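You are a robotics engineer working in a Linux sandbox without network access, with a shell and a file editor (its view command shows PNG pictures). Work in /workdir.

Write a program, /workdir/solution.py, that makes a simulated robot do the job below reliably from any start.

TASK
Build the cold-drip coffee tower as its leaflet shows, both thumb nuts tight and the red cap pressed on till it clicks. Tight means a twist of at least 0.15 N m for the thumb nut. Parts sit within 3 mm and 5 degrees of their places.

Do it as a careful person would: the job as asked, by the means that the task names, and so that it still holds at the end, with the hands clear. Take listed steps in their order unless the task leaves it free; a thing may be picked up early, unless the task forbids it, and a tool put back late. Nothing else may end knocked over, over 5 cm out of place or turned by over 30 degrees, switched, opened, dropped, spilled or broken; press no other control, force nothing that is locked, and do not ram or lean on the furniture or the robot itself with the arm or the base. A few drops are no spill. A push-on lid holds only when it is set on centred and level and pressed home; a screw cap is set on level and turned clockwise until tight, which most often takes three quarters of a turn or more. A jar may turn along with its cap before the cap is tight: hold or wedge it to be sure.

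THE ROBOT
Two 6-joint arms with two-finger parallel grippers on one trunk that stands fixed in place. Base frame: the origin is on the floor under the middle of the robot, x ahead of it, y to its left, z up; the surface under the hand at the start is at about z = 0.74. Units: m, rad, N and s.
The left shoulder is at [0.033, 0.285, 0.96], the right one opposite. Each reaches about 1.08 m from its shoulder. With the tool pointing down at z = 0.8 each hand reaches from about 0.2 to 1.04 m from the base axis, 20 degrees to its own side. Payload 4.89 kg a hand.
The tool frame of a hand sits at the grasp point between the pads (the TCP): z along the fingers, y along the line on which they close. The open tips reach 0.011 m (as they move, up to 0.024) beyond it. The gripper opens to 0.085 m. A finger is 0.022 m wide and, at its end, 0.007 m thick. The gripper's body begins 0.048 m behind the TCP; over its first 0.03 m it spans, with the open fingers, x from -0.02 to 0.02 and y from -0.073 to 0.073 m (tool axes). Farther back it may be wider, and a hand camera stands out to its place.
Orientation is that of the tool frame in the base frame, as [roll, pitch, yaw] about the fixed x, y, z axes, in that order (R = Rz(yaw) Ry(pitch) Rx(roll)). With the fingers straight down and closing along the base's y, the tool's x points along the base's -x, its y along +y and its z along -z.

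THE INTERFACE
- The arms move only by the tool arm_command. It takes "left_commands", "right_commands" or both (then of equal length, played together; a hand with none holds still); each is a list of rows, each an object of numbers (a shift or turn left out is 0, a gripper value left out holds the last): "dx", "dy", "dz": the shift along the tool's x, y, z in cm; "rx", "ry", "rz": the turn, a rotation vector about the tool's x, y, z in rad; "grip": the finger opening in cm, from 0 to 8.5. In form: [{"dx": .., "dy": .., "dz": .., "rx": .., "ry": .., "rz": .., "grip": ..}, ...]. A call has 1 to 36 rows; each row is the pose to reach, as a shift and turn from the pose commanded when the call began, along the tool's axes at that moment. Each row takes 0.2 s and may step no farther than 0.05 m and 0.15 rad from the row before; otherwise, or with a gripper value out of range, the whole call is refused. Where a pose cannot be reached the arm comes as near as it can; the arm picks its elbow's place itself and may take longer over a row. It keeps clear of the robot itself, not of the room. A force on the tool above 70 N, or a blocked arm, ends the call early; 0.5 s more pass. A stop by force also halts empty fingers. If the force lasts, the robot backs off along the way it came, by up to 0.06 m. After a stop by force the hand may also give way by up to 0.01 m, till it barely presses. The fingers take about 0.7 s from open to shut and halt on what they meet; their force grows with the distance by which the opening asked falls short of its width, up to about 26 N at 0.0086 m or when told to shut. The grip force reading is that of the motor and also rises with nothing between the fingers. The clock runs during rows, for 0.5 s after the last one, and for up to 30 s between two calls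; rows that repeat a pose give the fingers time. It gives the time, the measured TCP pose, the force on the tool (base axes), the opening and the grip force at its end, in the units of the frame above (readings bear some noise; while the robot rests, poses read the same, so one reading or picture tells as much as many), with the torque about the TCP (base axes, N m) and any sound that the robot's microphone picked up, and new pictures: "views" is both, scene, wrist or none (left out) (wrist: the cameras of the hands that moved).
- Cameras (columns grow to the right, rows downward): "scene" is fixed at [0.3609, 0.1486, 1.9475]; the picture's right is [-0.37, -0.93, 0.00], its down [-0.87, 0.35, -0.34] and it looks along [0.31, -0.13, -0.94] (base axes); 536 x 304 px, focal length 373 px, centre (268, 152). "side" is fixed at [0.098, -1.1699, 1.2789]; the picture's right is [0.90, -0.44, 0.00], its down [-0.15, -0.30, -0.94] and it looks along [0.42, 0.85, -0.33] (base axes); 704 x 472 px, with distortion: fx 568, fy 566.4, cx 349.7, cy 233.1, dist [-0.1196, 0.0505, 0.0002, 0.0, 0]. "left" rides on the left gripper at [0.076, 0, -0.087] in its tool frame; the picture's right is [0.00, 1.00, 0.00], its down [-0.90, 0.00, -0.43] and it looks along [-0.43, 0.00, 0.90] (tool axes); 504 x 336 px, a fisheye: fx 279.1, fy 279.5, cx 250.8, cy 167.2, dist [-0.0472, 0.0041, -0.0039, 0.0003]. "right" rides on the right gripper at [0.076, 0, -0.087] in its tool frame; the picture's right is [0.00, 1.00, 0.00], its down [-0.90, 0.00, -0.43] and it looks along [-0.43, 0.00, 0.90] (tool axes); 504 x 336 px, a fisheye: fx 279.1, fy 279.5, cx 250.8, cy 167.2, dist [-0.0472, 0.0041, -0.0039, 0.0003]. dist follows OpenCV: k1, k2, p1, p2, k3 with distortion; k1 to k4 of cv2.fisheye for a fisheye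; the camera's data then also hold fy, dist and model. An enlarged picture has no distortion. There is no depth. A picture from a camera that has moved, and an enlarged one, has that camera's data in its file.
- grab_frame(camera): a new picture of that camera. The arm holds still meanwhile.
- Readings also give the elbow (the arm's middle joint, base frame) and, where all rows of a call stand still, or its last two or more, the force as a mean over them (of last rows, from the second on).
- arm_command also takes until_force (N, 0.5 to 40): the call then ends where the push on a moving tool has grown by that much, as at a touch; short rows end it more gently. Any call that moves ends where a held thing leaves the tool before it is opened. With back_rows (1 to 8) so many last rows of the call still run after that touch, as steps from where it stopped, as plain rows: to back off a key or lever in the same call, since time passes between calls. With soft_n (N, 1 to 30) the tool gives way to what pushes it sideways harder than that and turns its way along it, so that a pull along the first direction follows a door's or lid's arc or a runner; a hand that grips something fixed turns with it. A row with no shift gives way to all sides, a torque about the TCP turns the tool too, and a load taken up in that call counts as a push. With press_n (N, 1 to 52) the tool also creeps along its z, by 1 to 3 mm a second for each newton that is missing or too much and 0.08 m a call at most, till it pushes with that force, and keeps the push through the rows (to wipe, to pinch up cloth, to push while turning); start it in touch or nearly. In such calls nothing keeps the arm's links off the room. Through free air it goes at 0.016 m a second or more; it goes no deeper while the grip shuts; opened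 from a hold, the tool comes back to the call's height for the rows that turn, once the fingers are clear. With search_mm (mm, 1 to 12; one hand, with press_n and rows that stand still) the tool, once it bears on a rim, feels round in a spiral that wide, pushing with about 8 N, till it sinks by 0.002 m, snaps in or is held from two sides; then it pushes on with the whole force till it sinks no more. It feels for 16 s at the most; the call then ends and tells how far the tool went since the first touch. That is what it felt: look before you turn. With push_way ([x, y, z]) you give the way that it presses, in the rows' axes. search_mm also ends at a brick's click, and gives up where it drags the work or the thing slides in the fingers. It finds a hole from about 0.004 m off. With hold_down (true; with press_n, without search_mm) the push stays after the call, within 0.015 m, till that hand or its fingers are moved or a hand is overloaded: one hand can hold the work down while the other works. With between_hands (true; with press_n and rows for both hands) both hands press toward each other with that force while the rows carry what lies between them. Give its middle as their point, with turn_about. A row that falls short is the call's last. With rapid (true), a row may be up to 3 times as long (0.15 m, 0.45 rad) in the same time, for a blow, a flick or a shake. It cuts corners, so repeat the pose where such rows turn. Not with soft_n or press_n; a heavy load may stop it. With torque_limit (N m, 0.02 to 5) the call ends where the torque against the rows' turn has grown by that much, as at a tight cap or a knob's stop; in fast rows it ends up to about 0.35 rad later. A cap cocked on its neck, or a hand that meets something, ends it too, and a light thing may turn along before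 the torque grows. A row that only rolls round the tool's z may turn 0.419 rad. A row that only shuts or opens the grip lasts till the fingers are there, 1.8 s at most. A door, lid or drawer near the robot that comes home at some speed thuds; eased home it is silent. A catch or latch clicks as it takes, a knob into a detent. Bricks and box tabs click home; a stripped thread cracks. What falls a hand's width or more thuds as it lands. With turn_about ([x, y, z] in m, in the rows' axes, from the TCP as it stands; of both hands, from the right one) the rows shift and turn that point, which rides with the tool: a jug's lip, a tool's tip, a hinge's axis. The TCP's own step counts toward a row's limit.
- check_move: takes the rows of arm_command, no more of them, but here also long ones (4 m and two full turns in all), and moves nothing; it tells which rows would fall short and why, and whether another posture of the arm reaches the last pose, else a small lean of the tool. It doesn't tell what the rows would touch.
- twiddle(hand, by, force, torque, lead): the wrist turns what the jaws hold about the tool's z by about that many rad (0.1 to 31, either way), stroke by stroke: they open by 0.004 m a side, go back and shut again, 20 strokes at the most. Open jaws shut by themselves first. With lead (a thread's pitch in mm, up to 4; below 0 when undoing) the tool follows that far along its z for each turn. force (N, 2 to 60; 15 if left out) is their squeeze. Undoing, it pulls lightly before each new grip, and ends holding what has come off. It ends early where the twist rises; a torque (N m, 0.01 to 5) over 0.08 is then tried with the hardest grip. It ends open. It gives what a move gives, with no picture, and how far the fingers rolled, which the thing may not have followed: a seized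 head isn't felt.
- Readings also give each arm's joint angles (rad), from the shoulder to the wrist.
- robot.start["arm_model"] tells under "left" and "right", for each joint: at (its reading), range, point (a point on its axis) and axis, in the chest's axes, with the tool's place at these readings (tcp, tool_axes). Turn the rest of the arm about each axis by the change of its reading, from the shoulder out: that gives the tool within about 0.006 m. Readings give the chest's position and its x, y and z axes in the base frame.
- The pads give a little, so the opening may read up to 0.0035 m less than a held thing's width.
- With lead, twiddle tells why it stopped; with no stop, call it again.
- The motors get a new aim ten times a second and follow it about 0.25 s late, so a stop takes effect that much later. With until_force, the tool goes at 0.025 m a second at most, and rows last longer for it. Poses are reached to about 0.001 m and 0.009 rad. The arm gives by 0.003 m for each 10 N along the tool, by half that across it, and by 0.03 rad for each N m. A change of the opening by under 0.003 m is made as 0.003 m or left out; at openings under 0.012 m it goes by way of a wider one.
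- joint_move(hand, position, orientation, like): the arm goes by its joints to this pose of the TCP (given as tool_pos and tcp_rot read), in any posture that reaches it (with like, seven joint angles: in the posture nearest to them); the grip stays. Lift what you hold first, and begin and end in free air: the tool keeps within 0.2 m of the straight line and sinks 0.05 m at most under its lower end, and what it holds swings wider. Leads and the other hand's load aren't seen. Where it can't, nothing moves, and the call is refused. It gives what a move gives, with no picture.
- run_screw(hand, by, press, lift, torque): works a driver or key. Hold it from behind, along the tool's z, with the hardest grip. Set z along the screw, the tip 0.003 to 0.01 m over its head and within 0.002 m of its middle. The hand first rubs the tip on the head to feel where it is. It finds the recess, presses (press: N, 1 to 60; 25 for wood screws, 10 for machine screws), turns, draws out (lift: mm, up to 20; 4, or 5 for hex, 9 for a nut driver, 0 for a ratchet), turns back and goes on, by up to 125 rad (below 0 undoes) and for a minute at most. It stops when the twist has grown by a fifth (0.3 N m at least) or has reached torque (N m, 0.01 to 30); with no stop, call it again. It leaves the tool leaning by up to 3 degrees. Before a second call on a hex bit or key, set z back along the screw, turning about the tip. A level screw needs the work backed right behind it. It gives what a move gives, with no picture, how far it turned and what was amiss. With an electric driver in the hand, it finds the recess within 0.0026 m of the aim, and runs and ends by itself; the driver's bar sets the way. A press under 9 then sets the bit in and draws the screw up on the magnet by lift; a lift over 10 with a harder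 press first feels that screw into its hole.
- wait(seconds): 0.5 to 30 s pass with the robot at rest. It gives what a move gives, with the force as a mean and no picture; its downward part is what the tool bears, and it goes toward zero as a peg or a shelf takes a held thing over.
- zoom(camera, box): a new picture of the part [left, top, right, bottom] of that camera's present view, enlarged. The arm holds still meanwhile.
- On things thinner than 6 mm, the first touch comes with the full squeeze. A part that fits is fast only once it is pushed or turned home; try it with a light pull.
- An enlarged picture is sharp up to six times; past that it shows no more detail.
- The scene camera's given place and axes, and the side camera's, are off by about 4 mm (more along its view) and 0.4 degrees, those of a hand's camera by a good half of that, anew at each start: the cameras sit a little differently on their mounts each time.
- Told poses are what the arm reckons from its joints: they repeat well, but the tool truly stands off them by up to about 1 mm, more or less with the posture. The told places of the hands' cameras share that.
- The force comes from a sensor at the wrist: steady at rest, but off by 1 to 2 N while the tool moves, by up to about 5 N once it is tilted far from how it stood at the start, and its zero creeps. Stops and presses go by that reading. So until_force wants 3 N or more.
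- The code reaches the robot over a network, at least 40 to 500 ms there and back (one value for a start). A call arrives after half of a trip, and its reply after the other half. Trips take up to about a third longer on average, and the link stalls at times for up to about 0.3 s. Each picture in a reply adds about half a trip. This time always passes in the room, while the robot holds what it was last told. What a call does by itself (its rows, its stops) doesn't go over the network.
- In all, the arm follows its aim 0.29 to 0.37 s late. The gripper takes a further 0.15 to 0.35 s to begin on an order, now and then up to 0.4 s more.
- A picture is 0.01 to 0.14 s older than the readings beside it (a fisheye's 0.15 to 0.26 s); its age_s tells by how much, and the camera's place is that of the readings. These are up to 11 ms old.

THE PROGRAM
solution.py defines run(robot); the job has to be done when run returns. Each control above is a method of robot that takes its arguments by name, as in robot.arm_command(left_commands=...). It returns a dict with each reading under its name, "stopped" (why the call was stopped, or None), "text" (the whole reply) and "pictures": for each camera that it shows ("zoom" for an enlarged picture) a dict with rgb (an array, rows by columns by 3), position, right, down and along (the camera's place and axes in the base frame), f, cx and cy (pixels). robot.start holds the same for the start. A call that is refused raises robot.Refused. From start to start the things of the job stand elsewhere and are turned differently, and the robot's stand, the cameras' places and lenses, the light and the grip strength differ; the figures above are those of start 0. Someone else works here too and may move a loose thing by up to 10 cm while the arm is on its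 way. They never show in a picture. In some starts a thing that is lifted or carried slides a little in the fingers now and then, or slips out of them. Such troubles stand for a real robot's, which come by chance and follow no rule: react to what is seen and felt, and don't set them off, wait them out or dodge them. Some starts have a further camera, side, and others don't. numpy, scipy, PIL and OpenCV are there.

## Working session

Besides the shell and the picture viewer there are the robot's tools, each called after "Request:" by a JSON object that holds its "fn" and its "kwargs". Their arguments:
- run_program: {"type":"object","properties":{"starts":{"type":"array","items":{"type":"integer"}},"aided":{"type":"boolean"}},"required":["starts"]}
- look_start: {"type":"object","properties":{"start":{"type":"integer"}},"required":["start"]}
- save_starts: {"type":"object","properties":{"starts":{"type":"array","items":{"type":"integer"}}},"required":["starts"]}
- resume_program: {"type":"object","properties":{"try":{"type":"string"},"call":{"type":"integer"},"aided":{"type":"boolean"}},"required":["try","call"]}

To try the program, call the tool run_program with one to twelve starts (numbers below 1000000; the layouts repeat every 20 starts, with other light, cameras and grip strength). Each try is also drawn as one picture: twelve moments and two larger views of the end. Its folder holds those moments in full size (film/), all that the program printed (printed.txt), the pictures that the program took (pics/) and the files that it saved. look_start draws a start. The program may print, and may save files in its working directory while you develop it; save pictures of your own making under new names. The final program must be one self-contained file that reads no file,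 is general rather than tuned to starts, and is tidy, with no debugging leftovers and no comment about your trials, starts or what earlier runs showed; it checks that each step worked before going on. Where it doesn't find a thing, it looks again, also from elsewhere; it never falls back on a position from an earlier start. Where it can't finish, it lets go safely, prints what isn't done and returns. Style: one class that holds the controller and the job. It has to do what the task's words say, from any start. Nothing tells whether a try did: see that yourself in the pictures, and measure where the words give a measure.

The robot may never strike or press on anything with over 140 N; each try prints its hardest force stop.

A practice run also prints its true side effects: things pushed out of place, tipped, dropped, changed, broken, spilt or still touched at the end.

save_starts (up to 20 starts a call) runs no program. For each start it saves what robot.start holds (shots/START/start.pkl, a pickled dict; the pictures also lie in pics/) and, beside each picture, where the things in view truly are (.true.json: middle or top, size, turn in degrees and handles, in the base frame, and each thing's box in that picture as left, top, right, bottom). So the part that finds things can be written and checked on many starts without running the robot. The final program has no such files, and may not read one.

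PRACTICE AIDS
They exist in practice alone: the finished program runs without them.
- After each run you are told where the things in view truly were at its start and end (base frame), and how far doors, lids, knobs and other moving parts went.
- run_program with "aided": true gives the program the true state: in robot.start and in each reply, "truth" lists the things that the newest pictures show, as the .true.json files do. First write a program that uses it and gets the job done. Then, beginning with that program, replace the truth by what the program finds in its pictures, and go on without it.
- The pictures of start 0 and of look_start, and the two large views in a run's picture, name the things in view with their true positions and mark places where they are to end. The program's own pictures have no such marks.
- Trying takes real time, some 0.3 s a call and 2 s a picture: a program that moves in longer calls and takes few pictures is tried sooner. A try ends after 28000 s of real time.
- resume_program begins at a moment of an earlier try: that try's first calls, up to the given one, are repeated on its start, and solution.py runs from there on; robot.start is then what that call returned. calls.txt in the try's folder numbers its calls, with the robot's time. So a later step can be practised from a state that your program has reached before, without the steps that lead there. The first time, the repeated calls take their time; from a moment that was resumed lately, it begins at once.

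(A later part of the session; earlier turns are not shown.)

```bash
cd /workdir; sed -n 1,480p core.py
```

```text
"""Builds the cold-drip coffee tower of the leaflet, guided by the two hand cameras.

Every part is known by its shape. Its pose comes from laying that shape's edges on enlarged
pictures; grasps and paths are planned on a height map of all things found. Poses are 4 x 4
matrices in the robot's base frame, in metres; shapes are drawn in millimetres.
"""
from functools import lru_cache
from types import SimpleNamespace as Record

import cv2
import numpy as np
from scipy import fft, ndimage, optimize
from scipy.spatial.transform import Rotation

MM = 1e-3
TABLE = 0.74
SIDES = {'left': 1, 'right': -1}
CAMERA = np.array([[0, -0.9026, -0.4305, 0.0755], [1, 0, 0, 0],
                   [0, -0.4305, 0.9026, -0.0877], [0, 0, 0, 1]])
DOWN = np.diag([-1.0, 1, -1, 1])
CELL, CELLS, CORNER = 0.002, (384, 720), np.array([0.34, -0.68])


def lathed(*profile, x=0, solid=True):
    """A round piece about the upright through x, from (radius, height) pairs."""
    return Record(round=True, x=x, stretch=0, solid=solid, profile=np.array(profile, float))


def hole(*profile, x=0):
    return lathed(*profile, x=x, solid=False)


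def squared(*profile, x=0, stretch=0, solid=True):
    """A square piece or hole from (half width, height) pairs, drawn out along x by stretch."""
    return Record(round=False, x=x, stretch=stretch, solid=solid, profile=np.array(profile, float))


# A piece with one pair only is a line on the surface.
SHAPES = {
    'tray': [squared((133, 0), (133, 12), stretch=30), squared((129.5, 12), stretch=30)],
    'base': [squared((61.5, 8), (61.5, 21.6), stretch=42.5), lathed((37.5, 22), (37.5, 26)), hole((35, 22), (35, 26)),
             *[squared((5.9, 22), (5.9, 43), (4.8, 46), x=x) for x in (74, -74)]],
    'pale shelf': [squared((28.9, 0), (28.9, 12), stretch=63), hole((20.2, 0), (20.2, 12)),
                   *[hole((4.85, 0), (4.85, 12), x=x) for x in (74, -74)]],
    'dark shelf': [squared((28.9, 0), (28.9, 12), stretch=63), hole((17.2, 0), (17.2, 12)),
                   *[squared((6.8, 0), (6.8, 12), x=x, solid=False) for x in (74, -74)]],
    'blue glass': [lathed((19.5, 0), (19.5, 22.8), (28, 22.8), (28, 102)), hole((25, 26), (25, 102))],
    'amber glass': [lathed((16.5, 0), (16.5, 23.2), (28, 23.2), (28, 88)), hole((25, 26), (25, 88))],
    'lid': [lathed((24.4, 0), (24.4, 8.1), (29, 8.1), (29, 16.8), (27.8, 18)), hole((4.95, 0), (4.95, 18))],
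    'collar': [lathed((20.4, 0), (20.4, 8), (24, 8), (25.1, 8.9), (25.1, 17.9), (24.1, 19)),
               hole((9, 0), (9, 14.9), (13, 19))],
    'spreader': [lathed((24.4, 0), (24.4, 6.6), (27.9, 6.6), (27.9, 20)), hole((25.2, 10.2), (25.2, 20)),
                 *[lathed((ring + side, 10.2)) for ring in (7, 13, 19) for side in (-0.87, 0.87)]],
    'lower post': [squared((11.95, 0), (11.95, 107.9), (6, 107.9), (6, 139.6), (4.5, 142))],
    'upper post': [squared((11.95, 0), (11.95, 100)), lathed((4, 100), (4, 121.6), (3, 123))],
    'cap': [lathed((10, 0), (10, 16))],
    'valve': [lathed((5.4, 0), (5.4, 29), (11, 29), (11, 32.8), (4, 32.8), (4, 128.3), (2.8, 129.7))],
    'nut': [lathed((9, 0), (9, 3.6), (12.65, 3.6), (12.65, 15.1), (12.2, 16)), hole((4.75, 0), (4.75, 16))],
    'filter': [lathed((22.6, 0), (24, 1.4), (24, 4.2), (22.6, 5.8), (2.5, 5.8), (2.5, 45.2), (6.5, 45.2),
                      (6.5, 56.4), (5, 58))],
    'carafe': [lathed((33.1, 0), (33.1, 46), (24.1, 64.3), (24.1, 80)), lathed((21.1, 80))],
}

# Logarithms of red over green, blue over green and brightness, each against the trays'.
COLOURS = {
    'pale shelf': (0.16, -0.21, -0.1), 'dark shelf': (0.11, -0.03, -0.5),
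    'blue glass': (-0.17, 0.2, -0.35), 'amber glass': (0.24, -0.14, -0.55),
    'lid': (0.19, -0.24, -0.25), 'collar': (-0.03, 0.07, -0.85), 'spreader': (-0.01, 0.02, -0.2),
    'lower post': (0.09, -0.1, -0.65), 'upper post': (0.13, -0.21, -0.35),
    'cap': (0.66, 0.05, -0.45), 'valve': (0.13, -0.34, -0.4), 'nut': (0.11, -0.44, -0.4),
    'filter': (-0.01, 0.02, 0.0), 'carafe': (-0.05, 0.02, -0.1),
}


# The width between the fingers, and the heights of the fingertips, the preferred one first.
GRIPS = {
    'pale shelf': (58, 2, 5), 'dark shelf': (58, 2, 5), 'blue glass': (56, 77), 'amber glass': (56, 63),
    'lid': (58, 9.5), 'collar': (50, 9.5), 'spreader': (56, 9.5), 'lower post': (24, 86),
    'upper post': (24, 78), 'cap': (20, 5, 9.5), 'valve': (8, 112), 'nut': (25, 5, 9.5),
    'filter': (13, 47), 'carafe': (48, 66.5),
}

# The leaflet: the part, the hand, its place along the base, its foot's height, the steps it sits on.
STEPS = [Record(kind=kind, hand=hand, x=x * MM, z=z * MM, on=on) for kind, hand, x, z, *on in [
    ('base', None, 0, 0), ('carafe', 'left', 0, 22, 0), ('collar', 'left', 0, 94, 1),
    ('lower post', 'right', 74, 22, 0), ('lower post', 'right', -74, 22, 0),
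    ('dark shelf', 'right', 0, 130, 3, 4), ('amber glass', 'left', 0, 120, 5),
    ('filter', 'left', 0, 146, 6), ('spreader', 'left', 0, 201, 6),
    ('upper post', 'right', 74, 142, 3), ('upper post', 'right', -74, 142, 4),
    ('pale shelf', 'right', 0, 242, 9, 10), ('nut', 'right', 74, 254, 9), ('nut', 'right', -74, 254, 10),
    ('blue glass', 'left', 0, 232, 11), ('valve', 'left', 0, 230, 14), ('lid', 'left', 0, 326, 14, 15),
    ('cap', 'right', 0, 348, 15)]]


def shift(x=0.0, y=0.0, z=0.0):
    pose = np.eye(4)
    pose[:3, 3] = x, y, z
    return pose


def turn(x=0.0, y=0.0, z=0.0):
    pose = np.eye(4)
    pose[:3, :3] = Rotation.from_rotvec([x, y, z]).as_matrix()
    return pose


def nudged(pose, change):
    """The pose shifted by change[:3] and turned about its origin by change[3:], in base axes."""
    moved = turn(*change[3:]) @ pose
    moved[:3, 3] = pose[:3, 3] + change[:3]
    return moved


def difference(pose, origin):
    """The change that nudges origin to pose."""
    spin = Rotation.from_matrix(pose[:3, :3] @ origin[:3, :3].T).as_rotvec()
    return np.r_[pose[:3, 3] - origin[:3, 3], spin]


def carried(pose, points):
    """Points of a pose's own frame in the outer one; pose may be a stack of poses."""
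    return points @ np.swapaxes(pose[..., :3, :3], -1, -2) + pose[..., None, :3, 3]


def hand_pose(point, heading, lean=0.0):
    """A tool that points down at point, camera behind, its fingers leaning toward heading."""
    return shift(*point) @ turn(z=heading) @ turn(y=-lean) @ DOWN


def fingertip(opening):
    """How far the fingertips reach beyond the tool point at this opening."""
    return np.sqrt(0.0572 ** 2 - (opening / 2 - 0.005) ** 2) - 0.0321


def hand_boxes(opening):
    """Low and high corners of the boxes that make up a hand, in the tool frame."""
    half, end = opening / 2 / MM, fingertip(opening) / MM
    finger = np.array([[(-11, half, end - 38), (11, half + 7, end)],
                       [(-8, half + 7, end - 38), (8, half + 14, end - 6)],
                       [(-14, half, end - 60), (14, half + 31, end - 40)]])
    body = [[(-20, -72, -95), (20, 72, -48)], [(-53, -38, -190), (38, 38, -88)],
            [(38, -15, -130), (97, 15, -88)], [(-60, -60, -300), (60, 60, -190)]]
    return np.sort(np.vstack([finger, finger * [1, -1, 1], body]), axis=1) * MM


@lru_cache
def hand_points(opening):
    """Points all over a hand's surface, in the tool frame."""
    points = []
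    for low, high in hand_boxes(opening):
        step = np.clip(np.max(high - low) / 12, 0.003, 0.008)
        axes = [np.linspace(a, b, int((b - a) / step) + 2) for a, b in zip(low, high)]
        grid = np.stack(np.meshgrid(*axes), -1).reshape(-1, 3)
        points.append(grid[((grid == low) | (grid == high)).any(1)])
    return np.vstack(points)


def stroke(start, end, step):
    """Points along a straight edge, each with the edge's direction."""
    span = np.subtract(end, start)
    count = int(np.linalg.norm(span) / step) + 1
    points = start + (np.arange(count)[:, None] + 0.5) / count * span
    return np.c_[points, np.tile(span / (np.linalg.norm(span) + 1e-9), (count, 1))]


def corners(piece, radius, z):
    return [(piece.x + a * (radius + piece.stretch), b * radius, z)
            for a, b in ((1, 1), (-1, 1), (-1, -1), (1, -1))]


def girdle(piece, radius, z, step):
    """Points round a piece at one height, each with the edge's direction."""
    if not piece.round:
        ends = corners(piece, radius, z)
        return np.vstack([stroke(ends[i - 1], ends[i], step) for i in range(4)])
    angle = np.linspace(0, 2 * np.pi, max(12, int(2 * np.pi * radius / step)), endpoint=False)
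    cos, sin = np.cos(angle), np.sin(angle)
    return np.c_[piece.x + radius * cos, radius * sin, 0 * cos + z, -sin, cos, 0 * cos]


@lru_cache
def surface(kind, step):
    """Points all over a kind of thing, step millimetres apart, in metres."""
    rings = []
    for piece in SHAPES[kind]:
        line = np.vstack([(0, piece.profile[0, 1]), piece.profile, (0, piece.profile[-1, 1])])
        for start, end in zip(line, line[1:]):
            for radius, z in np.linspace(start, end, int(np.hypot(*(end - start)) / step) + 2):
                rings.append(girdle(piece, radius, z, step)[:, :3])
    return np.vstack(rings) * MM


def cells_of(points):
    """Where points lie in the maps of the table."""
    cells = np.clip(np.rint((points[..., :2] - CORNER) / CELL), 0, np.subtract(CELLS, 1)).astype(int)
    return cells[..., 0], cells[..., 1]


def widened(heights, cells):
    return cv2.dilate(heights, cv2.getStructuringElement(cv2.MORPH_ELLIPSE, (2 * cells + 1,) * 2))


def headroom(heights, poses, points):
    """How far the points stay above a map of heights, for each pose that carries them."""
    points = carried(poses, points)
    return (points[..., 2] - heights[cells_of(points)]).min(-1)


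def spins(kind):
    """The turns about its upright that leave a kind of thing looking the same."""
    piece = SHAPES[kind][0]
    count = 24 if piece.round else 2 if piece.stretch else 4
    return np.array([turn(z=2 * np.pi * i / count) for i in range(count)])


def grips(kind):
    """The ways to hold a kind of thing, the plainest first: cost, tool pose in its frame, opening."""
    width, *tips = np.array(GRIPS[kind]) * MM
    leans = [0] if kind in ('filter', 'nut', 'cap') else [0, -0.25, 0.25, -0.5, 0.5, -0.75]
    offsets = [0, 0.02, -0.02, 0.04, -0.04, 0.055, -0.055] if 'shelf' in kind else [0]
    return sorted((Record(cost=4 * abs(lean) + 2 * lean + 60 * abs(offset) + rank + 2 * (gap < 0.01),
                          pose=hand_pose([offset, 0, tip + 0.011 * abs(lean)], 0, lean) @ shift(z=-fingertip(width)),
                          width=width, opening=width + gap)
                   for lean in leans for offset in offsets for rank, tip in enumerate(tips)
                   for gap in (0.014, 0.008)), key=lambda grip: grip.cost)


def headings(kind, step):
    """Turns about the upright, step degrees apart, that show a kind of thing differently."""
    piece = SHAPES[kind][0]
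    return [0.0] if piece.round else np.radians(np.arange(0, 180 if piece.stretch else 90, step))


def spans(boxes, eye, points):
    """Where the lines from the eye (0) to the points (1) enter and leave each box."""
    crossings = (boxes - eye) / (points - eye + 1e-12)[:, None, None]
    return crossings.min(2).max(2), crossings.max(2).min(2)


def hides(shape, points, eye):
    """Which points lie behind the shape for this eye; all in its own frame, in millimetres."""
    half, top = shape[0].profile[:, 0].max(), max(piece.profile[-1, 1] for piece in shape)
    box = np.array([[-half - shape[0].stretch, -half, 0], [half + shape[0].stretch, half, top]])
    entry, leave = spans(box[None], eye, points)
    entry, leave = np.maximum(entry, 0), np.minimum(leave, 1)
    marks = leave + (entry - leave) * np.r_[0.004, 0.01, 0.02, np.linspace(0.035, 0.98, 34)]
    x, y, z = np.moveaxis(eye + (points - eye)[:, None] * marks[..., None], 2, 0)
    filled = np.zeros(x.shape, bool)
    for piece in shape:
        radii, heights = piece.profile.T
        if len(radii) > 1:
            skin = 0.12 if piece.solid else -0.12
            along = abs(x - piece.x) - piece.stretch
            out = np.hypot(along, y) if piece.round else np.maximum(along, abs(y))
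            wall = np.interp(z, heights + 1e-6 * np.arange(len(radii)), radii)
            filled[(out < wall - skin) & (z > heights[0] + skin) & (z < heights[-1] - skin)] = piece.solid
    return (filled & (entry < leave)).any(1)


def outline(shape, eye, step):
    """The edges that this eye sees of a shape: points in metres, and their directions."""
    edges = []
    for piece in shape:
        edges += [girdle(piece, radius, z, step) for radius, z in piece.profile]
        for (r0, z0), (r1, z1) in zip(piece.profile, piece.profile[1:]):
            if z1 - z0 < 3.5 or not piece.solid:
                continue
            if not piece.round:
                edges += [stroke(a, b, step)
                          for a, b in zip(corners(piece, r0, z0), corners(piece, r1, z1))]
                continue
            away = np.hypot(eye[0] - piece.x, eye[1]) + 1e-6
            cosine = (r0 + (r1 - r0) * (eye[2] - z0) / (z1 - z0)) / away
            for side in (1, -1) if abs(cosine) < 1 else ():
                angle = np.arctan2(eye[1], eye[0] - piece.x) + side * np.arccos(cosine)
                cos, sin = np.cos(angle), np.sin(angle)
                edges.append(stroke((piece.x + r0 * cos, r0 * sin, z0),
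                                    (piece.x + r1 * cos, r1 * sin, z1), step))
    edges = np.vstack(edges)
    edges = edges[~hides(shape, edges[:, :3], eye)]
    return edges[:, :3] * MM, edges[:, 3:]


def best_slide(motion, strengths, reach):
    """The level shift within reach that lays most edge points on edges of the pictures."""
    width = strengths.shape[1] // 2
    pixels = max(1.5, width / 20)
    blurred = ndimage.gaussian_filter1d(np.pad(strengths, ((0, 0), (1, 1))), 0.6 * pixels, axis=1)
    blurred[:, [0, -1]] = 0
    count = int(reach * np.percentile(abs(motion[:, :2]), 90) / pixels) + 1
    slides = np.stack(np.meshgrid(*[np.linspace(-reach, reach, 2 * count + 1)] * 2), -1).reshape(-1, 2)
    columns = np.clip(np.rint(slides @ motion[:, :2].T).astype(int) + width + 1, 0, 2 * width + 2)
    return np.r_[slides[blurred[np.arange(len(blurred)), columns].sum(1).argmax()], 0, 0, 0, 0]


def fisheye(tool, points):
    """Roughly where the camera of a hand at this pose shows the points."""
    rays = carried(np.linalg.inv(tool @ CAMERA), points)
    out = np.hypot(rays[:, 0], rays[:, 1]) + 1e-9
    angle = np.arctan2(out, rays[:, 2])
    return rays[:, :2] * (279.3 * angle * (1 - 0.047 * angle ** 2) / out)[:, None] + [251, 167]


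def arm_state(hand, poses):
    """The arm's spare reach and its wrist's roll at these tool poses."""
    side, along = SIDES[hand], poses[..., :3, 2]
    wrist = poses[..., :3, 3] - 0.242 * along - [0.06, 0.42 * side, 0.96]
    span = np.maximum(np.hypot(wrist[..., 0], wrist[..., 1]), 0.14)
    plane = np.arctan2(wrist[..., 1], wrist[..., 0]) + side * np.arcsin(0.134 / span)
    across = np.stack([-np.sin(plane), np.cos(plane), 0 * plane], -1)
    link = np.cross(along, across)
    link /= np.linalg.norm(link, axis=-1, keepdims=True)
    spare = 0.817 - np.linalg.norm(wrist - 0.1 * link + 0.134 * side * across, axis=-1)
    roll = np.arctan2((poses[..., :3, 1] * link).sum(-1), -(poses[..., :3, 0] * link).sum(-1))
    return spare, roll


def reachable(hand, poses, margin=0.012):
    spare, roll = arm_state(hand, poses)
    return (spare > margin) & (abs(roll) < 3.02 - 10 * margin)


class TowerBuilder:
    """The controller and the job."""

    def __init__(self, robot):
        self.robot = robot
        self.readings = dict(robot.start)
        self.mounts = {hand: np.eye(4) for hand in SIDES}
        self.tints = {hand: np.zeros(3) for hand in SIDES}
        self.things = []
        self.tower = []
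        self.load = None

    # ---- The robot ----

    def call(self, control, **arguments):
        reply = getattr(self.robot, control)(**arguments)
        self.readings.update(reply)
        if self.load:
            self.load.part.pose = self.tool(self.load.hand) @ self.load.offset
        return reply

    def tool(self, hand):
        pose = shift(*self.readings[hand + '_tool_pos'])
        pose[:3, :3] = Rotation.from_euler('xyz', self.readings[hand + '_tcp_rot']).as_matrix()
        return pose

    def opening(self, hand):
        return float(np.clip(self.readings[hand + '_grip_width'], 0, 0.085))

    def follow(self, hand, poses, opening=None, **options):
        """Moves the tool through the poses, a row each; gives the reason if it was stopped."""
        start = self.tool(hand)
        for first in range(0, len(poses), 22):
            back, rows = np.linalg.inv(start), []
            for start in poses[first:first + 22]:
                step = difference(back @ start, np.eye(4)) * [100, 100, 100, 1, 1, 1]
                rows.append(dict(zip(('dx', 'dy', 'dz', 'rx', 'ry', 'rz'), map(float, step))))
                if opening is not None:
                    rows[-1]['grip'] = float(opening * 100)
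            stopped = self.call('arm_command', **{hand + '_commands': rows}, **options)['stopped']
            if stopped:
                return stopped
        return None

    def line(self, hand, goal):
        """Poses straight from the tool to goal, rolling the way round that the wrist allows."""
        start = self.tool(hand)
        change = start[:3, :3].T @ goal[:3, :3]
        roll = np.arctan2(change[1, 0] - change[0, 1], change[0, 0] + change[1, 1])
        way = difference(goal @ turn(z=-roll), start)
        for roll in (roll, roll - np.copysign(2 * np.pi, roll)):
            count = int(max(np.linalg.norm(way[:3]) * 100, np.linalg.norm(way[3:]) * 20, abs(roll) * 20))
            poses = np.array([nudged(start, way * t) @ turn(z=roll * t)
                              for t in np.linspace(0, 1, count + 2)])
            if abs(np.diff(arm_state(hand, poses)[1])).max() < np.pi:
                break
        return poses

    def glide(self, hand, poses, opening=None):
        """Runs along densely set poses, easing in and out."""
        poses = [self.tool(hand), *poses[1:]]
        steps = np.array([difference(b, a) for a, b in zip(poses, poses[1:])])
        rows = np.maximum(np.linalg.norm(steps[:, :3], axis=1) / 0.04,
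                          np.linalg.norm(steps[:, 3:], axis=1) / 0.125)
        passed = np.r_[0, np.cumsum(rows + 1e-9)]
        count = int(np.ceil(passed[-1])) + 2
        pace = np.minimum(np.minimum(np.arange(count) + 1, np.arange(count, 0, -1)), 2.5)
        marks = np.interp(np.cumsum(pace) / pace.sum() * passed[-1], passed, np.arange(len(poses)))
        marks = np.minimum(marks, len(steps) - 1e-9)
        return self.follow(hand, [nudged(poses[int(m)], steps[int(m)] * (m % 1)) for m in marks], opening)

    def move(self, hand, goal, opening=None):
        return self.glide(hand, self.line(hand, goal), opening)

    def rise(self, hand, height):
        return self.move(hand, shift(z=height) @ self.tool(hand))

    def feel(self, hand, goal, step=0.004, force=4.5):
        """Goes straight to goal in short steps, but no farther than the first touch."""
        start = self.tool(hand)
        way = difference(goal, start)
        count = int(max(np.linalg.norm(way[:3]) / step, np.linalg.norm(way[3:]) / 0.04)) + 1
        return self.follow(hand, [nudged(start, way * (i + 1) / count) for i in range(count)], until_force=force)

    def grip(self, hand, opening):
        self.follow(hand, [self.tool(hand)], opening)

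    def bulk(self, hand, opening):
        """Points all over the hand and what it holds, in the tool frame."""
        points = hand_points(round(opening, 3))
        if self.load and self.load.hand == hand:
            return np.vstack([points, carried(self.load.offset, surface(self.load.part.kind, 4))])
        return points

    def obstacles(self, spared=None):
        """A map of the heights of all that stands on the table."""
        held = self.load and self.load.part
        return self.heights([thing for thing in self.things if thing is not spared and thing is not held])

    def travel(self, hand, goal, opening=None):
        """Takes the hand over everything to goal, or to a safe height above it."""
        heights = np.maximum(widened(self.obstacles(), 7), TABLE + 0.11) + 0.015
        points = self.bulk(hand, max(opening or 0, self.opening(hand)))
        straight = self.line(hand, goal)
        count = np.arange(len(straight))
        inward = np.array([0.06, 0.42 * SIDES[hand]]) - straight[:, :2, 3]
        for bow in (0, 0.06, 0.12, 0.2):
            poses = straight.copy()
            poses[:, :2, 3] += inward * bow * np.sin(np.pi * count / count[-1])[:, None]
            safe = poses[:, 2, 3] - np.minimum(headroom(heights, poses, points), 0)
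            crest = np.minimum(np.maximum.accumulate(safe), np.maximum.accumulate(safe[::-1])[::-1])
            poses[:, 2, 3] = (crest - 0.015 * np.maximum(abs(count - count[:, None]) - 2, 0)).max(1)
            if reachable(hand, poses[1:-1], 0.003).all():
                break
        climb, drop = poses[0, 2, 3] - straight[0, 2, 3], poses[-1, 2, 3] - safe[-1]
        stopped = climb > 0.002 and self.rise(hand, climb)
        return stopped or self.glide(hand, poses, opening) or (drop > 0.002 and self.rise(hand, -drop))

    def park(self, hand):
        goal = hand_pose([0.45, 0.45 * SIDES[hand], 1.1], 0)
        if np.linalg.norm(difference(self.tool(hand), goal)) > 0.03:
            self.travel(hand, goal, 0.085)

    # ---- Pictures ----

    def enlarge(self, hand, box):
        picture = self.call('zoom', camera=hand, box=[float(edge) for edge in box])['pictures']['zoom']
        return self.view(hand, picture)

    def view(self, hand, picture):
        told = shift(*picture['position'])
        axes = np.array([picture['right'], picture['down'], picture['along']]).T
        told[:3, :3] = Rotation.from_matrix(axes).as_matrix()
        lens = np.array([[picture['f'], 0, picture['cx'] - 0.5],
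                         [0, picture.get('fy', picture['f']), picture['cy'] - 0.5], [0, 0, 1]])
        image = cv2.GaussianBlur(np.log(np.asarray(picture['rgb'], np.float32) + 25), (0, 0), 0.9)
        grain = 2.2 * np.percentile(np.linalg.norm(np.diff(cv2.blur(image, (1, 7)), axis=1), axis=2), 40) + 0.001
        return Record(hand=hand, told=told, lens=lens, image=image, grain=grain,
                      white=np.percentile(image[::4, ::4].mean(2), 80),
                      tool=self.tool(hand), opening=self.opening(hand))

    def look(self, hand, *things):
        """An enlarged picture that takes in these things."""
        pixels = fisheye(self.tool(hand), np.vstack([carried(thing.pose, surface(thing.kind, 10)) for thing in things]))
        low, high = np.clip([pixels.min(0), pixels.max(0)], 0, [504, 336])
        half = np.minimum(max(np.max(high - low) / 2 + 12, 42), [252, 168])
        middle = np.clip((low + high) / 2, half, [504, 336] - half)
        return self.enlarge(hand, np.r_[middle - half, middle + half])

    def camera(self, view):
        return view.told @ self.mounts[view.hand]

    def project(self, view, points):
        rays = carried(np.linalg.inv(self.camera(view)), points) @ view.lens.T
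        return rays[:, :2] / np.maximum(rays[:, 2:], 1e-6)

    def visible(self, thing, eye, tool, opening, step):
        """The edges of a thing that neither the fingers nor other things hide from the eye."""
```

```bash
cd /workdir; sed -n 480,1003p core.py
```

```text
        """The edges of a thing that neither the fingers nor other things hide from the eye."""
        own_eye = carried(np.linalg.inv(thing.pose), eye[None])[0]
        points, ways = outline(SHAPES[thing.kind], own_eye / MM, step)
        points, ways = carried(thing.pose, points), ways @ thing.pose[:3, :3].T
        local = carried(np.linalg.inv(tool), np.vstack([points, eye]))
        entry, leave = spans(hand_boxes(opening)[:7], local[-1], local[:-1])
        hidden = ((entry < leave) & (entry < 0.995) & (leave > 0)).any(1)
        for other in self.things:
            near = np.linalg.norm(other.pose[:2, 3] - thing.pose[:2, 3]) < 0.25
            if near and other is not thing and other.kind != 'tray':
                local = carried(np.linalg.inv(other.pose), np.vstack([points, eye])) / MM
                hidden |= hides(SHAPES[other.kind], local[:-1], local[-1])
        return points[~hidden], ways[~hidden]

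    def edges(self, view, thing, width):
        """Looks across each edge of the thing in a picture, width pixels to either side.

        Gives how far each edge point moves as the thing is nudged, in pixels, and the offsets
        and strengths of the picture's own edges there.
        """
        eye = self.camera(view)[:3, 3]
        step = max(0.8, 7 * np.linalg.norm(thing.pose[:3, 3] - eye) / view.lens[0, 0] / MM)
        points, ways = self.visible(thing, eye, view.tool, view.opening, step)
        pixels = self.project(view, points)
        inside = ((pixels > 3) & (pixels < np.array(view.image.shape[1::-1]) - 4)).all(1)
        if inside.sum() < 12:
            return None
        points, ways, pixels = points[inside], ways[inside], pixels[inside]
        slopes = np.stack([self.project(view, points + axis * 1e-4) - pixels for axis in np.eye(3)], 2) / 1e-4
        along = np.einsum('nij,nj->ni', slopes, ways)
        along /= np.linalg.norm(along, axis=1)[:, None] + 1e-9
        across = along[:, ::-1] * [-1, 1]
        motion = np.einsum('ni,nij->nj', across, slopes)
        probes = pixels[:, None] + across[:, None] * np.arange(-width - 1.5, width + 2)[:, None]
        colours = sum(cv2.remap(view.image, (probes + along[:, None] * k).astype(np.float32), None,
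                                cv2.INTER_LINEAR, borderMode=cv2.BORDER_REPLICATE) for k in (-3, -1, 1, 3))
        contrast = np.linalg.norm(np.diff(colours / 4, axis=1), axis=2)
        before, at, after = contrast[:, :-2], contrast[:, 1:-1], contrast[:, 2:]
        strengths = np.clip(1 - view.grain / (at + 1e-9), 0, 1) * (at >= before) * (at > after)
        fraction = 0.5 * (before - after) / np.minimum(before - 2 * at + after, -1e-9)
        offsets = np.arange(-width, width + 1) + np.clip(fraction, -0.5, 0.5)
        return np.c_[motion, np.cross(points - thing.pose[:3, 3], motion)], offsets, strengths

    def fit(self, thing, views, reach, spread):
        """Lays the thing's edges on the pictures, looking up to reach aside of its pose.

        spread tells how far its height and its tilt may be off. Updates the pose and gives the
        share of the edges that the pictures confirm.
        """
        expected = thing.pose
        stiffness = np.array([0.02, 0.02, spread[0], spread[1], spread[1], 0.1]) ** -2.0
        for stage in range(3):
            scale = max(view.lens[0, 0] / np.linalg.norm(view.told[:3, 3] - expected[:3, 3]) for view in views)
            width = int(reach * scale * 1.3) + 4
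            found = [edges for edges in (self.edges(view, thing, width) for view in views) if edges]
            if not found:
                thing.pose = expected
                return 0.0
            motion, offsets, strengths = map(np.vstack, zip(*found))
            change = best_slide(motion, strengths, reach) if stage < 2 else np.zeros(6)
            drift = difference(thing.pose, expected)
            for blur in np.geomspace(max(width / 8, 2), 0.8, 10):
                weights = strengths * np.exp(-0.5 * ((offsets - (motion @ change)[:, None]) / blur) ** 2)
                total = weights.sum(1)
                trust = motion.T * (total / (total + 0.25) * 30 / len(total))
                targets = (weights * offsets).sum(1) / (total + 1e-9)
                change = np.linalg.solve(trust @ motion + np.diag(stiffness), trust @ targets - stiffness * drift)
            thing.pose = nudged(thing.pose, change)
            reach /= 3
        near = abs(offsets - (motion @ change)[:, None]) < 1.3
        return float(np.minimum((strengths * near).max(1) / 0.4, 1).mean())

    def best_fit(self, thing, views, reach, spread, starts):
        """Like fit, for the best of several poses to start from; the first is the likeliest."""
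        results = []
        for thing.pose in starts:
            quality = self.fit(thing, views, reach, spread)
            results.append((quality - 0.015 * bool(results), quality, thing.pose))
        _, quality, thing.pose = max(results, key=lambda result: result[0])
        return quality

    # ---- Finding things ----

    def chart(self, views):
        """The edges of the pictures as they would lie on the table, seen from above."""
        layers = []
        for view in views:
            camera = self.camera(view)
            corner = camera[:2, 3] - 0.42
            plane = np.array([[0, MM, corner[0]], [MM, 0, corner[1]], [0, 0, TABLE], [0, 0, 1]])
            mapping = view.lens @ np.linalg.inv(camera)[:3] @ plane
            flat, seen = (cv2.warpPerspective(image, mapping, (840, 840), flags=cv2.WARP_INVERSE_MAP | cv2.INTER_LINEAR)
                          for image in (view.image, np.ones(view.image.shape[:2], np.float32)))
            seen = cv2.erode(seen, np.ones((7, 7))) > 0.99
            dx, dy = cv2.Sobel(flat, -1, 0, 1), cv2.Sobel(flat, -1, 1, 0)
            power = (dx * dx + dy * dy).sum(2)
            weight = seen / (power + 12 * np.median(power[seen]) + 1e-4)
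            layer = np.dstack([(dx * dx - dy * dy).sum(2) * weight, 2 * (dx * dy).sum(2) * weight, seen])
            layers.append((camera[:3, 3], cv2.GaussianBlur(layer.astype(np.float32), (0, 0), 1.0)))
        return Record(views=views, layers=layers, spectra={})

    def spectrum(self, chart, level):
        """The spectrum of all the pictures' edges, taken to lie this many cells above the table."""
        if level not in chart.spectra:
            total = 0
            for eye, layer in chart.layers:
                grow = (eye[2] - TABLE) / (eye[2] - TABLE - level * CELL)
                start = ((CORNER - eye[:2]) * grow + 0.42) / MM
                mapping = np.array([[grow * CELL / MM, 0, start[1]], [0, grow * CELL / MM, start[0]]])
                total = total + cv2.warpAffine(layer, mapping, CELLS[::-1], flags=cv2.WARP_INVERSE_MAP | cv2.INTER_LINEAR)
            chart.spectra[level] = fft.fft2((total[..., 0] + 1j * total[..., 1]) / np.maximum(total[..., 2], 1))
        return chart.spectra[level]

    def guesses(self, chart, kind, rests, count):
        """The poses at which a shape's edges best match the chart, from its resting poses."""
        best, choice = np.zeros(CELLS), np.zeros(CELLS, int)
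        for number, rest in enumerate(rests):
            points, ways = outline(SHAPES[kind], np.linalg.inv(rest)[:3, 2] * 2000 + [0.1, 0, 0], 1.0)
            points, ways = carried(rest, points), ways @ rest[:3, :3].T
            cells = np.rint((points - [0, 0, TABLE]) / CELL).astype(int)
            cells[:, 2] = cells[:, 2] // 2 * 2
            normals = (ways[:, 1] - 1j * ways[:, 0]) ** 2
            total = 0
            for level in np.unique(cells[abs(normals) > 0.5, 2]):
                stencil, here = np.zeros(CELLS, np.complex64), cells[:, 2] == level
                np.add.at(stencil, tuple(cells[here, :2].T), normals[here])
                total = total + self.spectrum(chart, level) * fft.fft2(stencil).conj()
            match = fft.ifft2(total).real / abs(normals).sum()
            choice[match > best] = number
            best = np.maximum(best, match)
        peaks = np.argwhere(best == ndimage.maximum_filter(best, 9))
        peaks = peaks[np.argsort(-best[tuple(peaks.T)])[:count]]
        return [(best[tuple(peak)], shift(*(CORNER + peak * CELL)) @ rests[choice[tuple(peak)]]) for peak in peaks]

    def heights(self, things):
        """A map of how high these things stand."""
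        heights = np.full(CELLS, TABLE, np.float32)
        for thing in things:
            points = carried(thing.pose, surface(thing.kind, 1.4))
            np.maximum.at(heights, cells_of(points), points[:, 2].astype(np.float32))
        return heights

    def colour(self, views, thing):
        """The thing's colour as in COLOURS, or None if no picture shows it."""
        points, found = carried(thing.pose, surface(thing.kind, 5)), []
        for view in views:
            pixels = np.rint(self.project(view, points)).astype(int)
            pixels = pixels[((pixels >= 0) & (pixels < view.image.shape[1::-1])).all(1)]
            if len(pixels) > 0.3 * len(points):
                red, green, blue = np.median(view.image[pixels[:, 1], pixels[:, 0]], 0)
                found.append([red - green, blue - green, (red + green + blue) / 3 - view.white]
                             - self.tints[view.hand])
        return np.median(found, 0) if found else None

    def find(self, chart, kind):
        """The best match for a kind of thing where nothing else stands, or None."""
        taken = self.heights([thing for thing in self.things if thing.kind != 'tray']) > TABLE
        shelf = 'shelf' in kind
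        rests = [shift(z=TABLE + (0.009 if shelf else 0.003)) @ turn(z=heading)
                 for heading in headings(kind, 2 if shelf else 8)]
        ranked = []
        for match, pose in self.guesses(chart, kind, rests, 30):
            thing = Record(kind=kind, pose=pose)
            colour = self.colour(chart.views, thing)
            if colour is not None and taken[cells_of(carried(pose, surface(kind, 5)))].mean() < 0.25:
                unlike = np.sum(((colour - COLOURS[kind]) / [0.06, 0.06, 0.2]) ** 2)
                ranked.append((match / (1 + unlike / 8) ** 2, thing))
        ranked.sort(key=lambda entry: -entry[0])
        tilts = [(0, 0), (0.2, 0), (-0.2, 0), (0, 0.1), (0, -0.1)] if shelf else [(0, 0)]
        best = None
        for match, guess in ranked[:4]:
            for tilt in tilts if match > 0.5 * ranked[0][0] else ():
                thing = Record(kind=kind, pose=guess.pose @ turn(*tilt))
                thing.quality = self.fit(thing, self.showing(chart.views, thing), 0.007, (0.004, 0.06))
                thing.score = match ** 0.5 * thing.quality ** 2
                if best is None or thing.score > best.score:
                    best = thing
        return best

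    def showing(self, views, thing):
        """The pictures that the thing lies in."""
        points = carried(thing.pose, surface(thing.kind, 10))
        return [view for view in views if (abs(self.project(view, points) / view.image.shape[1::-1] - 0.5)
                                           < 0.5).all(1).mean() > 0.15]

    def find_trays(self, chart):
        """Finds the two trays, whose colour also tells each camera's tint."""
        rests = [shift(z=TABLE) @ turn(z=heading) for heading in headings('tray', 2)]
        guesses = [pose for _, pose in self.guesses(chart, 'tray', rests, 30)]
        other = next(pose for pose in guesses if abs(pose[1, 3] - guesses[0][1, 3]) > 0.3)
        for hand, pose in zip(SIDES, sorted((guesses[0], other), key=lambda pose: -pose[1, 3])):
            tray = Record(kind='tray', pose=pose)
            self.fit(tray, self.showing(chart.views, tray), 0.005, (0.0002, 0.001))
            self.things.append(tray)
            self.tints[hand] += self.colour([view for view in chart.views if view.hand == hand], tray)

    def solve_mount(self, hand, views, base):
        """Finds how the hand's camera truly sits, from pictures of the base; gives the misfit."""
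        marks = np.array([(x, y, 0.022) for x in (-0.08, 0, 0.08) for y in (-0.05, 0.05)])
        seen = []
        for view in views:
            alone = Record(kind='base', pose=base.pose)
            if self.fit(alone, [view], 0.014, (0.005, 0.02)) < 0.5:
                return np.inf
            seen.append(carried(np.linalg.inv(self.camera(view)) @ alone.pose, marks))

        def misfit(values):
            mount, pose = nudged(np.eye(4), values[:6]), nudged(base.pose, values[6:])
            rays = [carried(np.linalg.inv(view.told @ mount) @ pose, marks) for view in views]
            errors = [(a[:, :2] / a[:, 2:] - b[:, :2] / b[:, 2:]) * a[:, 2:] / 0.0004 for a, b in zip(rays, seen)]
            return np.r_[np.ravel(errors), values / np.r_[[0.003] * 3, [0.005] * 3, 1, 1, 1e-5, 1e-4, 1e-4, 1]]

        best = optimize.least_squares(misfit, np.zeros(12), x_scale=0.001)
        self.mounts[hand], base.pose = nudged(np.eye(4), best.x[:6]), nudged(base.pose, best.x[6:])
        return 0.0004 * np.sqrt(np.mean(best.fun[:-12] ** 2))

    def survey(self, hand):
        """Pictures from above of the hand's side of the table and of its middle."""
        side, views = SIDES[hand], []
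        for number in range(5):
            place = [0.76 if number % 2 else 0.66, 0.065 + side * 0.14 * (4 - number), 1.08]
            self.travel(hand, hand_pose(place, side * np.pi / 2))
            views += [self.enlarge(hand, [left, 0, left + 196, 196]) for left in (70, 238)]
        return views

    def calibrate(self, hand, base):
        """Looks at the base from four sides to learn how the hand's camera sits."""
        views, (x, y) = [], base.pose[:2, 3]
        outward = np.arctan2(y - 0.42 * SIDES[hand], x - 0.06)
        for height, roll in ((0.23, 0), (0.11, 0), (0.11, 2.1), (0.11, -2.1)):
            poses = [hand_pose([x, y, TABLE + 0.03], outward, lean) @ shift(z=-height) @ turn(z=roll)
                     for lean in np.arange(0, 0.8, 0.1)]
            self.travel(hand, poses[np.argmax(reachable(hand, np.array(poses)))])
            views.append(self.look(hand, base))
        self.rise(hand, 0.08)
        return self.solve_mount(hand, views, base) < 0.0006

    def find_parts(self, chart, hand):
        """Finds anew the parts that this hand has still to place."""
        kinds = [step.kind for step in STEPS[len(self.tower):] if step.hand == hand]
        self.things = [thing for thing in self.things if thing.kind not in kinds or self.is_placed(thing)]
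        for kind in sorted(kinds, key=list(COLOURS).index):
            part = self.find(chart, kind)
            if part and part.score > 0.1:
                self.things.append(part)

    def is_placed(self, thing):
        return any(thing is other for other in self.tower)

    def take_stock(self):
        """Finds the base, the trays and the parts, and sets up both cameras on the way."""
        self.things, self.tower, views = [], [], []
        for hand in SIDES:
            self.park(hand)
        for hand in SIDES:
            views += self.survey(hand)
            self.park(hand)
        rests = [shift(z=TABLE) @ turn(z=heading) for heading in headings('base', 2)]
        base = Record(kind='base', pose=self.guesses(self.chart(views), 'base', rests, 1)[0][1])
        for hand in SIDES:
            calibrated = self.calibrate(hand, base)
            self.park(hand)
            if not calibrated:
                return False
        self.things, self.tower = [base], [base]
        chart = self.chart(views)
        self.find_trays(chart)
        for hand in SIDES:
            self.find_parts(chart, hand)
        return True

    # ---- Planning ----

    def seat(self, step):
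        """Where the step's part belongs, going by the parts that it sits on."""
        along = step.x - np.mean([STEPS[i].x for i in step.on])
        spots = np.array([self.tower[i].pose @ [along, 0, step.z - STEPS[i].z, 1] for i in step.on])
        x, y = spots[0, :2] - spots[-1, :2] if 'shelf' in step.kind else self.tower[0].pose[:2, 0]
        return shift(*spots.mean(0)[:2], TABLE + step.z) @ turn(z=np.arctan2(y, x))

    def awkwardness(self, hand, poses, opening, maps, lift):
        """What speaks against each tool pose: things in the way, reach up to lift above it, roll."""
        points = hand_points(round(opening, 3))
        cost = sum(weight * np.clip(-headroom(heights, poses, points) / 0.003, 0, 1)
                   for weight, heights in zip((20, 4, 1.5, 0.5), maps))
        spare, roll = arm_state(hand, shift(z=lift) @ poses)
        fails = ~(reachable(hand, poses) & reachable(hand, shift(z=lift) @ poses, 0.004))
        return cost + 100 * fails + 0.15 * abs(roll) + 30 * np.maximum(0.04 - spare, 0)

    def placing(self, step, held, opening, maps):
        """The best turn of the seat for a part that is held by this tool pose, and its cost."""
        seat = self.seat(step)
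        entry = maps[0][cells_of(carried(seat, surface(step.kind, 5)))].max() - seat[2, 3]
        poses = seat @ spins(step.kind) @ held
        cost = self.awkwardness(step.hand, poses, opening, maps, entry + 0.02)
        ahead = shift(z=entry + 0.03) @ poses @ shift(x=-0.07)
        cost += 2 * ~reachable(step.hand, ahead) * ('shelf' not in step.kind)
        return cost.min(), spins(step.kind)[cost.argmin()]

    def maps(self, part):
        heights = self.obstacles(part)
        return [widened(heights, cells) for cells in (1, 2, 4, 7)]

    def plan(self, step, part):
        """The grip that suits both the part's place and its seat best; turns the part's frame to it."""
        maps, best = self.maps(part), Record(total=np.inf)
        poses = part.pose @ spins(part.kind)
        lift = max(TABLE + 0.13 - part.pose[2, 3], 0.03)
        for grip in grips(part.kind):
            if grip.cost < best.total - 0.3:
                cost = self.awkwardness(step.hand, poses @ grip.pose, grip.opening, maps, lift)
                grip.total = grip.cost + cost.min() + self.placing(step, grip.pose, grip.width + 0.005, maps)[0]
                if grip.total < best.total:
                    best, part.pose = grip, poses[cost.argmin()]
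        return best

    def outlook(self, hand, goal, things):
        """The tool pose near goal from which the camera sees most of the things past the load."""
        heights = widened(self.obstacles(), 7) + 0.02
        points, best, most = self.bulk(hand, self.opening(hand)), goal, 0
        for ahead in (0.04, 0.07, 0.095):
            for aside in (0, 0.06, -0.06):
                for above in (0.0, 0.04):
                    pose = goal @ shift(-ahead, aside)
                    pose[2, 3] = goal[2, 3]
                    pose = shift(z=above - min(headroom(heights, pose, points), 0)) @ pose
                    self.load.part.pose = pose @ self.load.offset
                    shown = [fisheye(pose, self.visible(thing, (pose @ CAMERA)[:3, 3], pose, self.opening(hand), 3)[0])
                             for thing in things]
                    count = min((abs(pixels - [252, 168]) < [240, 158]).all(1).sum() for pixels in shown)
                    score = count * (1 - 2 * np.hypot(ahead - 0.075, aside) - 2 * above) * reachable(hand, pose)
                    if score > most:
                        best, most = pose, score
        self.load.part.pose = self.tool(hand) @ self.load.offset
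        return best

    # ---- Handling ----

    def still_there(self, hand, part, views):
        """Looks at a part once more; refines its pose if it has not left its place."""
        before = part.pose
        views.append(self.look(hand, part))
        starts = [shift(z=z) @ before for z in (0, -0.0025, 0.0025)]
        if self.best_fit(part, views[-1:], 0.007, (0.002, 0.03), starts) < 0.45:
            part.pose = before
            return False
        if np.linalg.norm(part.pose[:2, 3] - before[:2, 3]) > 0.003:
            del views[:-1]
        self.fit(part, views, 0.002, (0.002, 0.05))
        return True

    def pick(self, step, part):
        """Takes the part in the hand; tells whether that worked."""
        hand, views = step.hand, []
        grip = self.plan(step, part)
        if grip.total > 100 or self.travel(hand, part.pose @ grip.pose, grip.opening):
            return False
        depth = surface(part.kind, 5)[:, 2].max() - GRIPS[part.kind][1] * MM
        for above in (depth + 0.012, 0):
            if not self.still_there(hand, part, views):
                return False
            goal = shift(z=above) @ part.pose @ grip.pose
            over = shift(z=self.tool(hand)[2, 3] - goal[2, 3]) @ goal
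            self.move(hand, over)
            if over[2, 3] > goal[2, 3] and self.feel(hand, goal) and self.tool(hand)[2, 3] > goal[2, 3] + 0.003:
                return False
        if not self.still_there(hand, part, views):
            return False
        self.grip(hand, grip.width - 0.004 if part.kind == 'collar' else 0)
        if abs(self.opening(hand) - grip.width + 0.001) > 0.004:
            self.grip(hand, grip.opening)
            return False
        offset = np.linalg.inv(self.tool(hand)) @ part.pose
        self.load = Record(hand=hand, part=part, width=grip.width, offset=offset, skew=np.eye(4))
        self.inspect()
        if part.kind == 'collar':
            # The soft collar looks displaced when it is squeezed; only later changes count.
            centred = shift(y=-offset[1, 3]) @ offset
            self.load.skew, self.load.offset = np.linalg.inv(self.load.offset) @ centred, centred
        return True

    def inspect(self):
        """Measures how the part sits in the hand; tells whether it is still there."""
        load, tool = self.load, self.tool(self.load.hand)
        held = load.offset @ np.linalg.inv(load.skew)
        starts = [shift(z=z) @ tool @ held for z in (0, -0.003, -0.006, -0.01, 0.003)]
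        starts += [tool @ turn(y=angle) @ held for angle in (0.08, -0.08)]
        quality = self.best_fit(load.part, [self.look(load.hand, load.part)], 0.005, (0.002, 0.04), starts)
        load.part.pose = load.part.pose @ load.skew
        load.offset = np.linalg.inv(tool) @ load.part.pose
        return quality > 0.45 and self.opening(load.hand) > load.width - 0.006

    def release(self):
        hand, width = self.load.hand, self.load.width
        self.load = None
        self.grip(hand, width + 0.005)

    def follow_tower(self, hand):
        """Measures the tower's topmost board and moves all that is built along with it."""
        board = [thing for thing in self.tower if SHAPES[thing.kind][0].stretch][-1]
        before = board.pose
        quality = self.fit(board, [self.look(hand, board)], 0.007, (0.001, 0.003))
        x, y, _, _, _, spin = difference(board.pose, before)
        board.pose = before
        if quality < 0.5:
            return False
        change = nudged(before, np.array([x, y, 0, 0, 0, spin])) @ np.linalg.inv(before)
        for thing in self.tower:
            thing.pose = change @ thing.pose
        return True

    def place(self, step):
        """Sets the part that the hand holds into its seat; tells whether it went home."""
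        hand, part = step.hand, self.load.part
        members = [self.tower[i] for i in step.on]
        spin = self.placing(step, np.linalg.inv(self.load.offset), self.load.width + 0.005, self.maps(part))[1]

        def goal(above):
            return shift(z=above) @ self.seat(step) @ spin @ np.linalg.inv(self.load.offset)

        if self.travel(hand, self.outlook(hand, goal(0), members)) or not self.follow_tower(hand):
            return False
        for member in members:
            self.fit(member, [self.look(hand, member)], 0.003, (0.001, 0.005))
        entry = -headroom(self.obstacles(), self.seat(step), surface(part.kind, 4))
        if self.travel(hand, goal(entry + 0.02)) or not self.inspect():
            return False
        for above in (0.008, 0.004):
            self.move(hand, goal(entry + above))
        self.feel(hand, goal(-0.008), 0.0025)
        return part.pose[2, 3] - self.seat(step)[2, 3] < (0.02 if step.kind in ('nut', 'cap') else 0.004)

    def is_seated(self, step, part):
        """Looks whether the part has stayed in its seat."""
        seat = self.seat(step)
        self.rise(step.hand, 0.03)
        starts = [part.pose, shift(z=seat[2, 3] - part.pose[2, 3]) @ part.pose, shift(z=0.003) @ part.pose]
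        quality = self.best_fit(part, [self.look(step.hand, part)], 0.004, (0.002, 0.04), starts)
        off = part.pose[:3, 3] - seat[:3, 3]
        return quality > 0.45 and np.linalg.norm(off) < 0.003 and part.pose[2, 2] > np.cos(0.07)

    def tighten(self, hand):
        """Screws down the nut that the hand holds."""
        self.load = None
        for _ in range(2):
            self.call('twiddle', hand=hand, by=25.0, lead=1.25, torque=0.25)

    def press_cap(self, hand):
        for force in (10, 20, 30):
            self.feel(hand, shift(z=-0.02) @ self.tool(hand), 0.002, force)
        self.release()

    def base_shift(self):
        """The least shift of the base that brings the tower's top within reach of both hands."""
        base = self.tower[0]
        crowded = widened(self.obstacles(base), 6) > TABLE
        nearest = min(thing.pose[0, 3] for thing in self.things if thing.kind == 'tray') - 0.095
        tops = [('right', 0.074, 0.32), ('right', -0.074, 0.32), ('right', 0, 0.41), ('left', 0, 0.42)]
        foot = carried(base.pose, surface('base', 8))
        blocked = crowded[cells_of(foot)].sum()

        def suits(way):
            spots = [(hand, (shift(*way) @ base.pose @ [x, 0, z, 1])[:3]) for hand, x, z in tops]
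            return (all(reachable(hand, hand_pose(spot, 0)) for hand, spot in spots)
                    and base.pose[0, 3] + way[0] > min(nearest, base.pose[0, 3] - MM)
                    and all(crowded[cells_of(foot + way * t)].sum() <= blocked for t in (0.5, 1)))

        ways = np.array([(-x, y, 0) for x in range(22) for y in range(-14, 15)]) / 100
        return next(filter(suits, sorted(ways, key=np.linalg.norm)), ways[14])

    def fetch_base(self):
        """Draws the base nearer, with the fingertips inside its ring, if it stands too far away."""
        base = self.tower[0]
        for _ in range(3):
            way = self.base_shift()
            if not way.any():
                return
            heading = np.arctan2(way[1], way[0])
            hand = 'left' if base.pose[1, 3] > 0 else 'right'
            inside = hand_pose([0, 0, 0.022 + fingertip(0.04)], heading - SIDES[hand] * np.pi / 2)
            if self.travel(hand, shift(*base.pose[:3, 3]) @ inside, 0.04) or not self.follow_tower(hand):
                return
            self.move(hand, shift(*base.pose[:3, 3] + [0, 0, 0.03]) @ inside)
            self.feel(hand, shift(z=-0.036) @ self.tool(hand), 0.0025)
            if self.tool(hand)[2, 3] < TABLE + inside[2, 3] + 0.0025:
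                self.feel(hand, shift(*way * (1 + 0.008 / np.linalg.norm(way))) @ self.tool(hand), force=25)
                base.pose = shift(*way) @ base.pose
            self.rise(hand, 0.12)
            self.follow_tower(hand)

    def mount(self, step):
        """Does one step of the leaflet."""
        hand = step.hand
        self.park(next(other for other in SIDES if other != hand))
        for _ in range(4):
            loose = [thing for thing in self.things if thing.kind == step.kind and not self.is_placed(thing)]
            part = min(loose, key=lambda thing: self.plan(step, thing).total, default=None)
            if part is None or not self.pick(step, part):
                self.find_parts(self.chart(self.survey(hand)), hand)
                continue
            if not any(self.place(step) for _ in range(2)):
                return False
            if step.kind == 'nut':
                self.tighten(hand)
            elif step.kind == 'cap':
                self.press_cap(hand)
            else:
                self.release()
            self.is_seated(step, part)
            self.tower.append(part)
            return True
        return False

    def build(self):
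        if not self.tower:
            if not any(self.take_stock() for _ in range(2)):
                return
            self.fetch_base()
        while len(self.tower) < len(STEPS) and self.mount(STEPS[len(self.tower)]):
            pass


def run(robot):
    TowerBuilder(robot).build()
```

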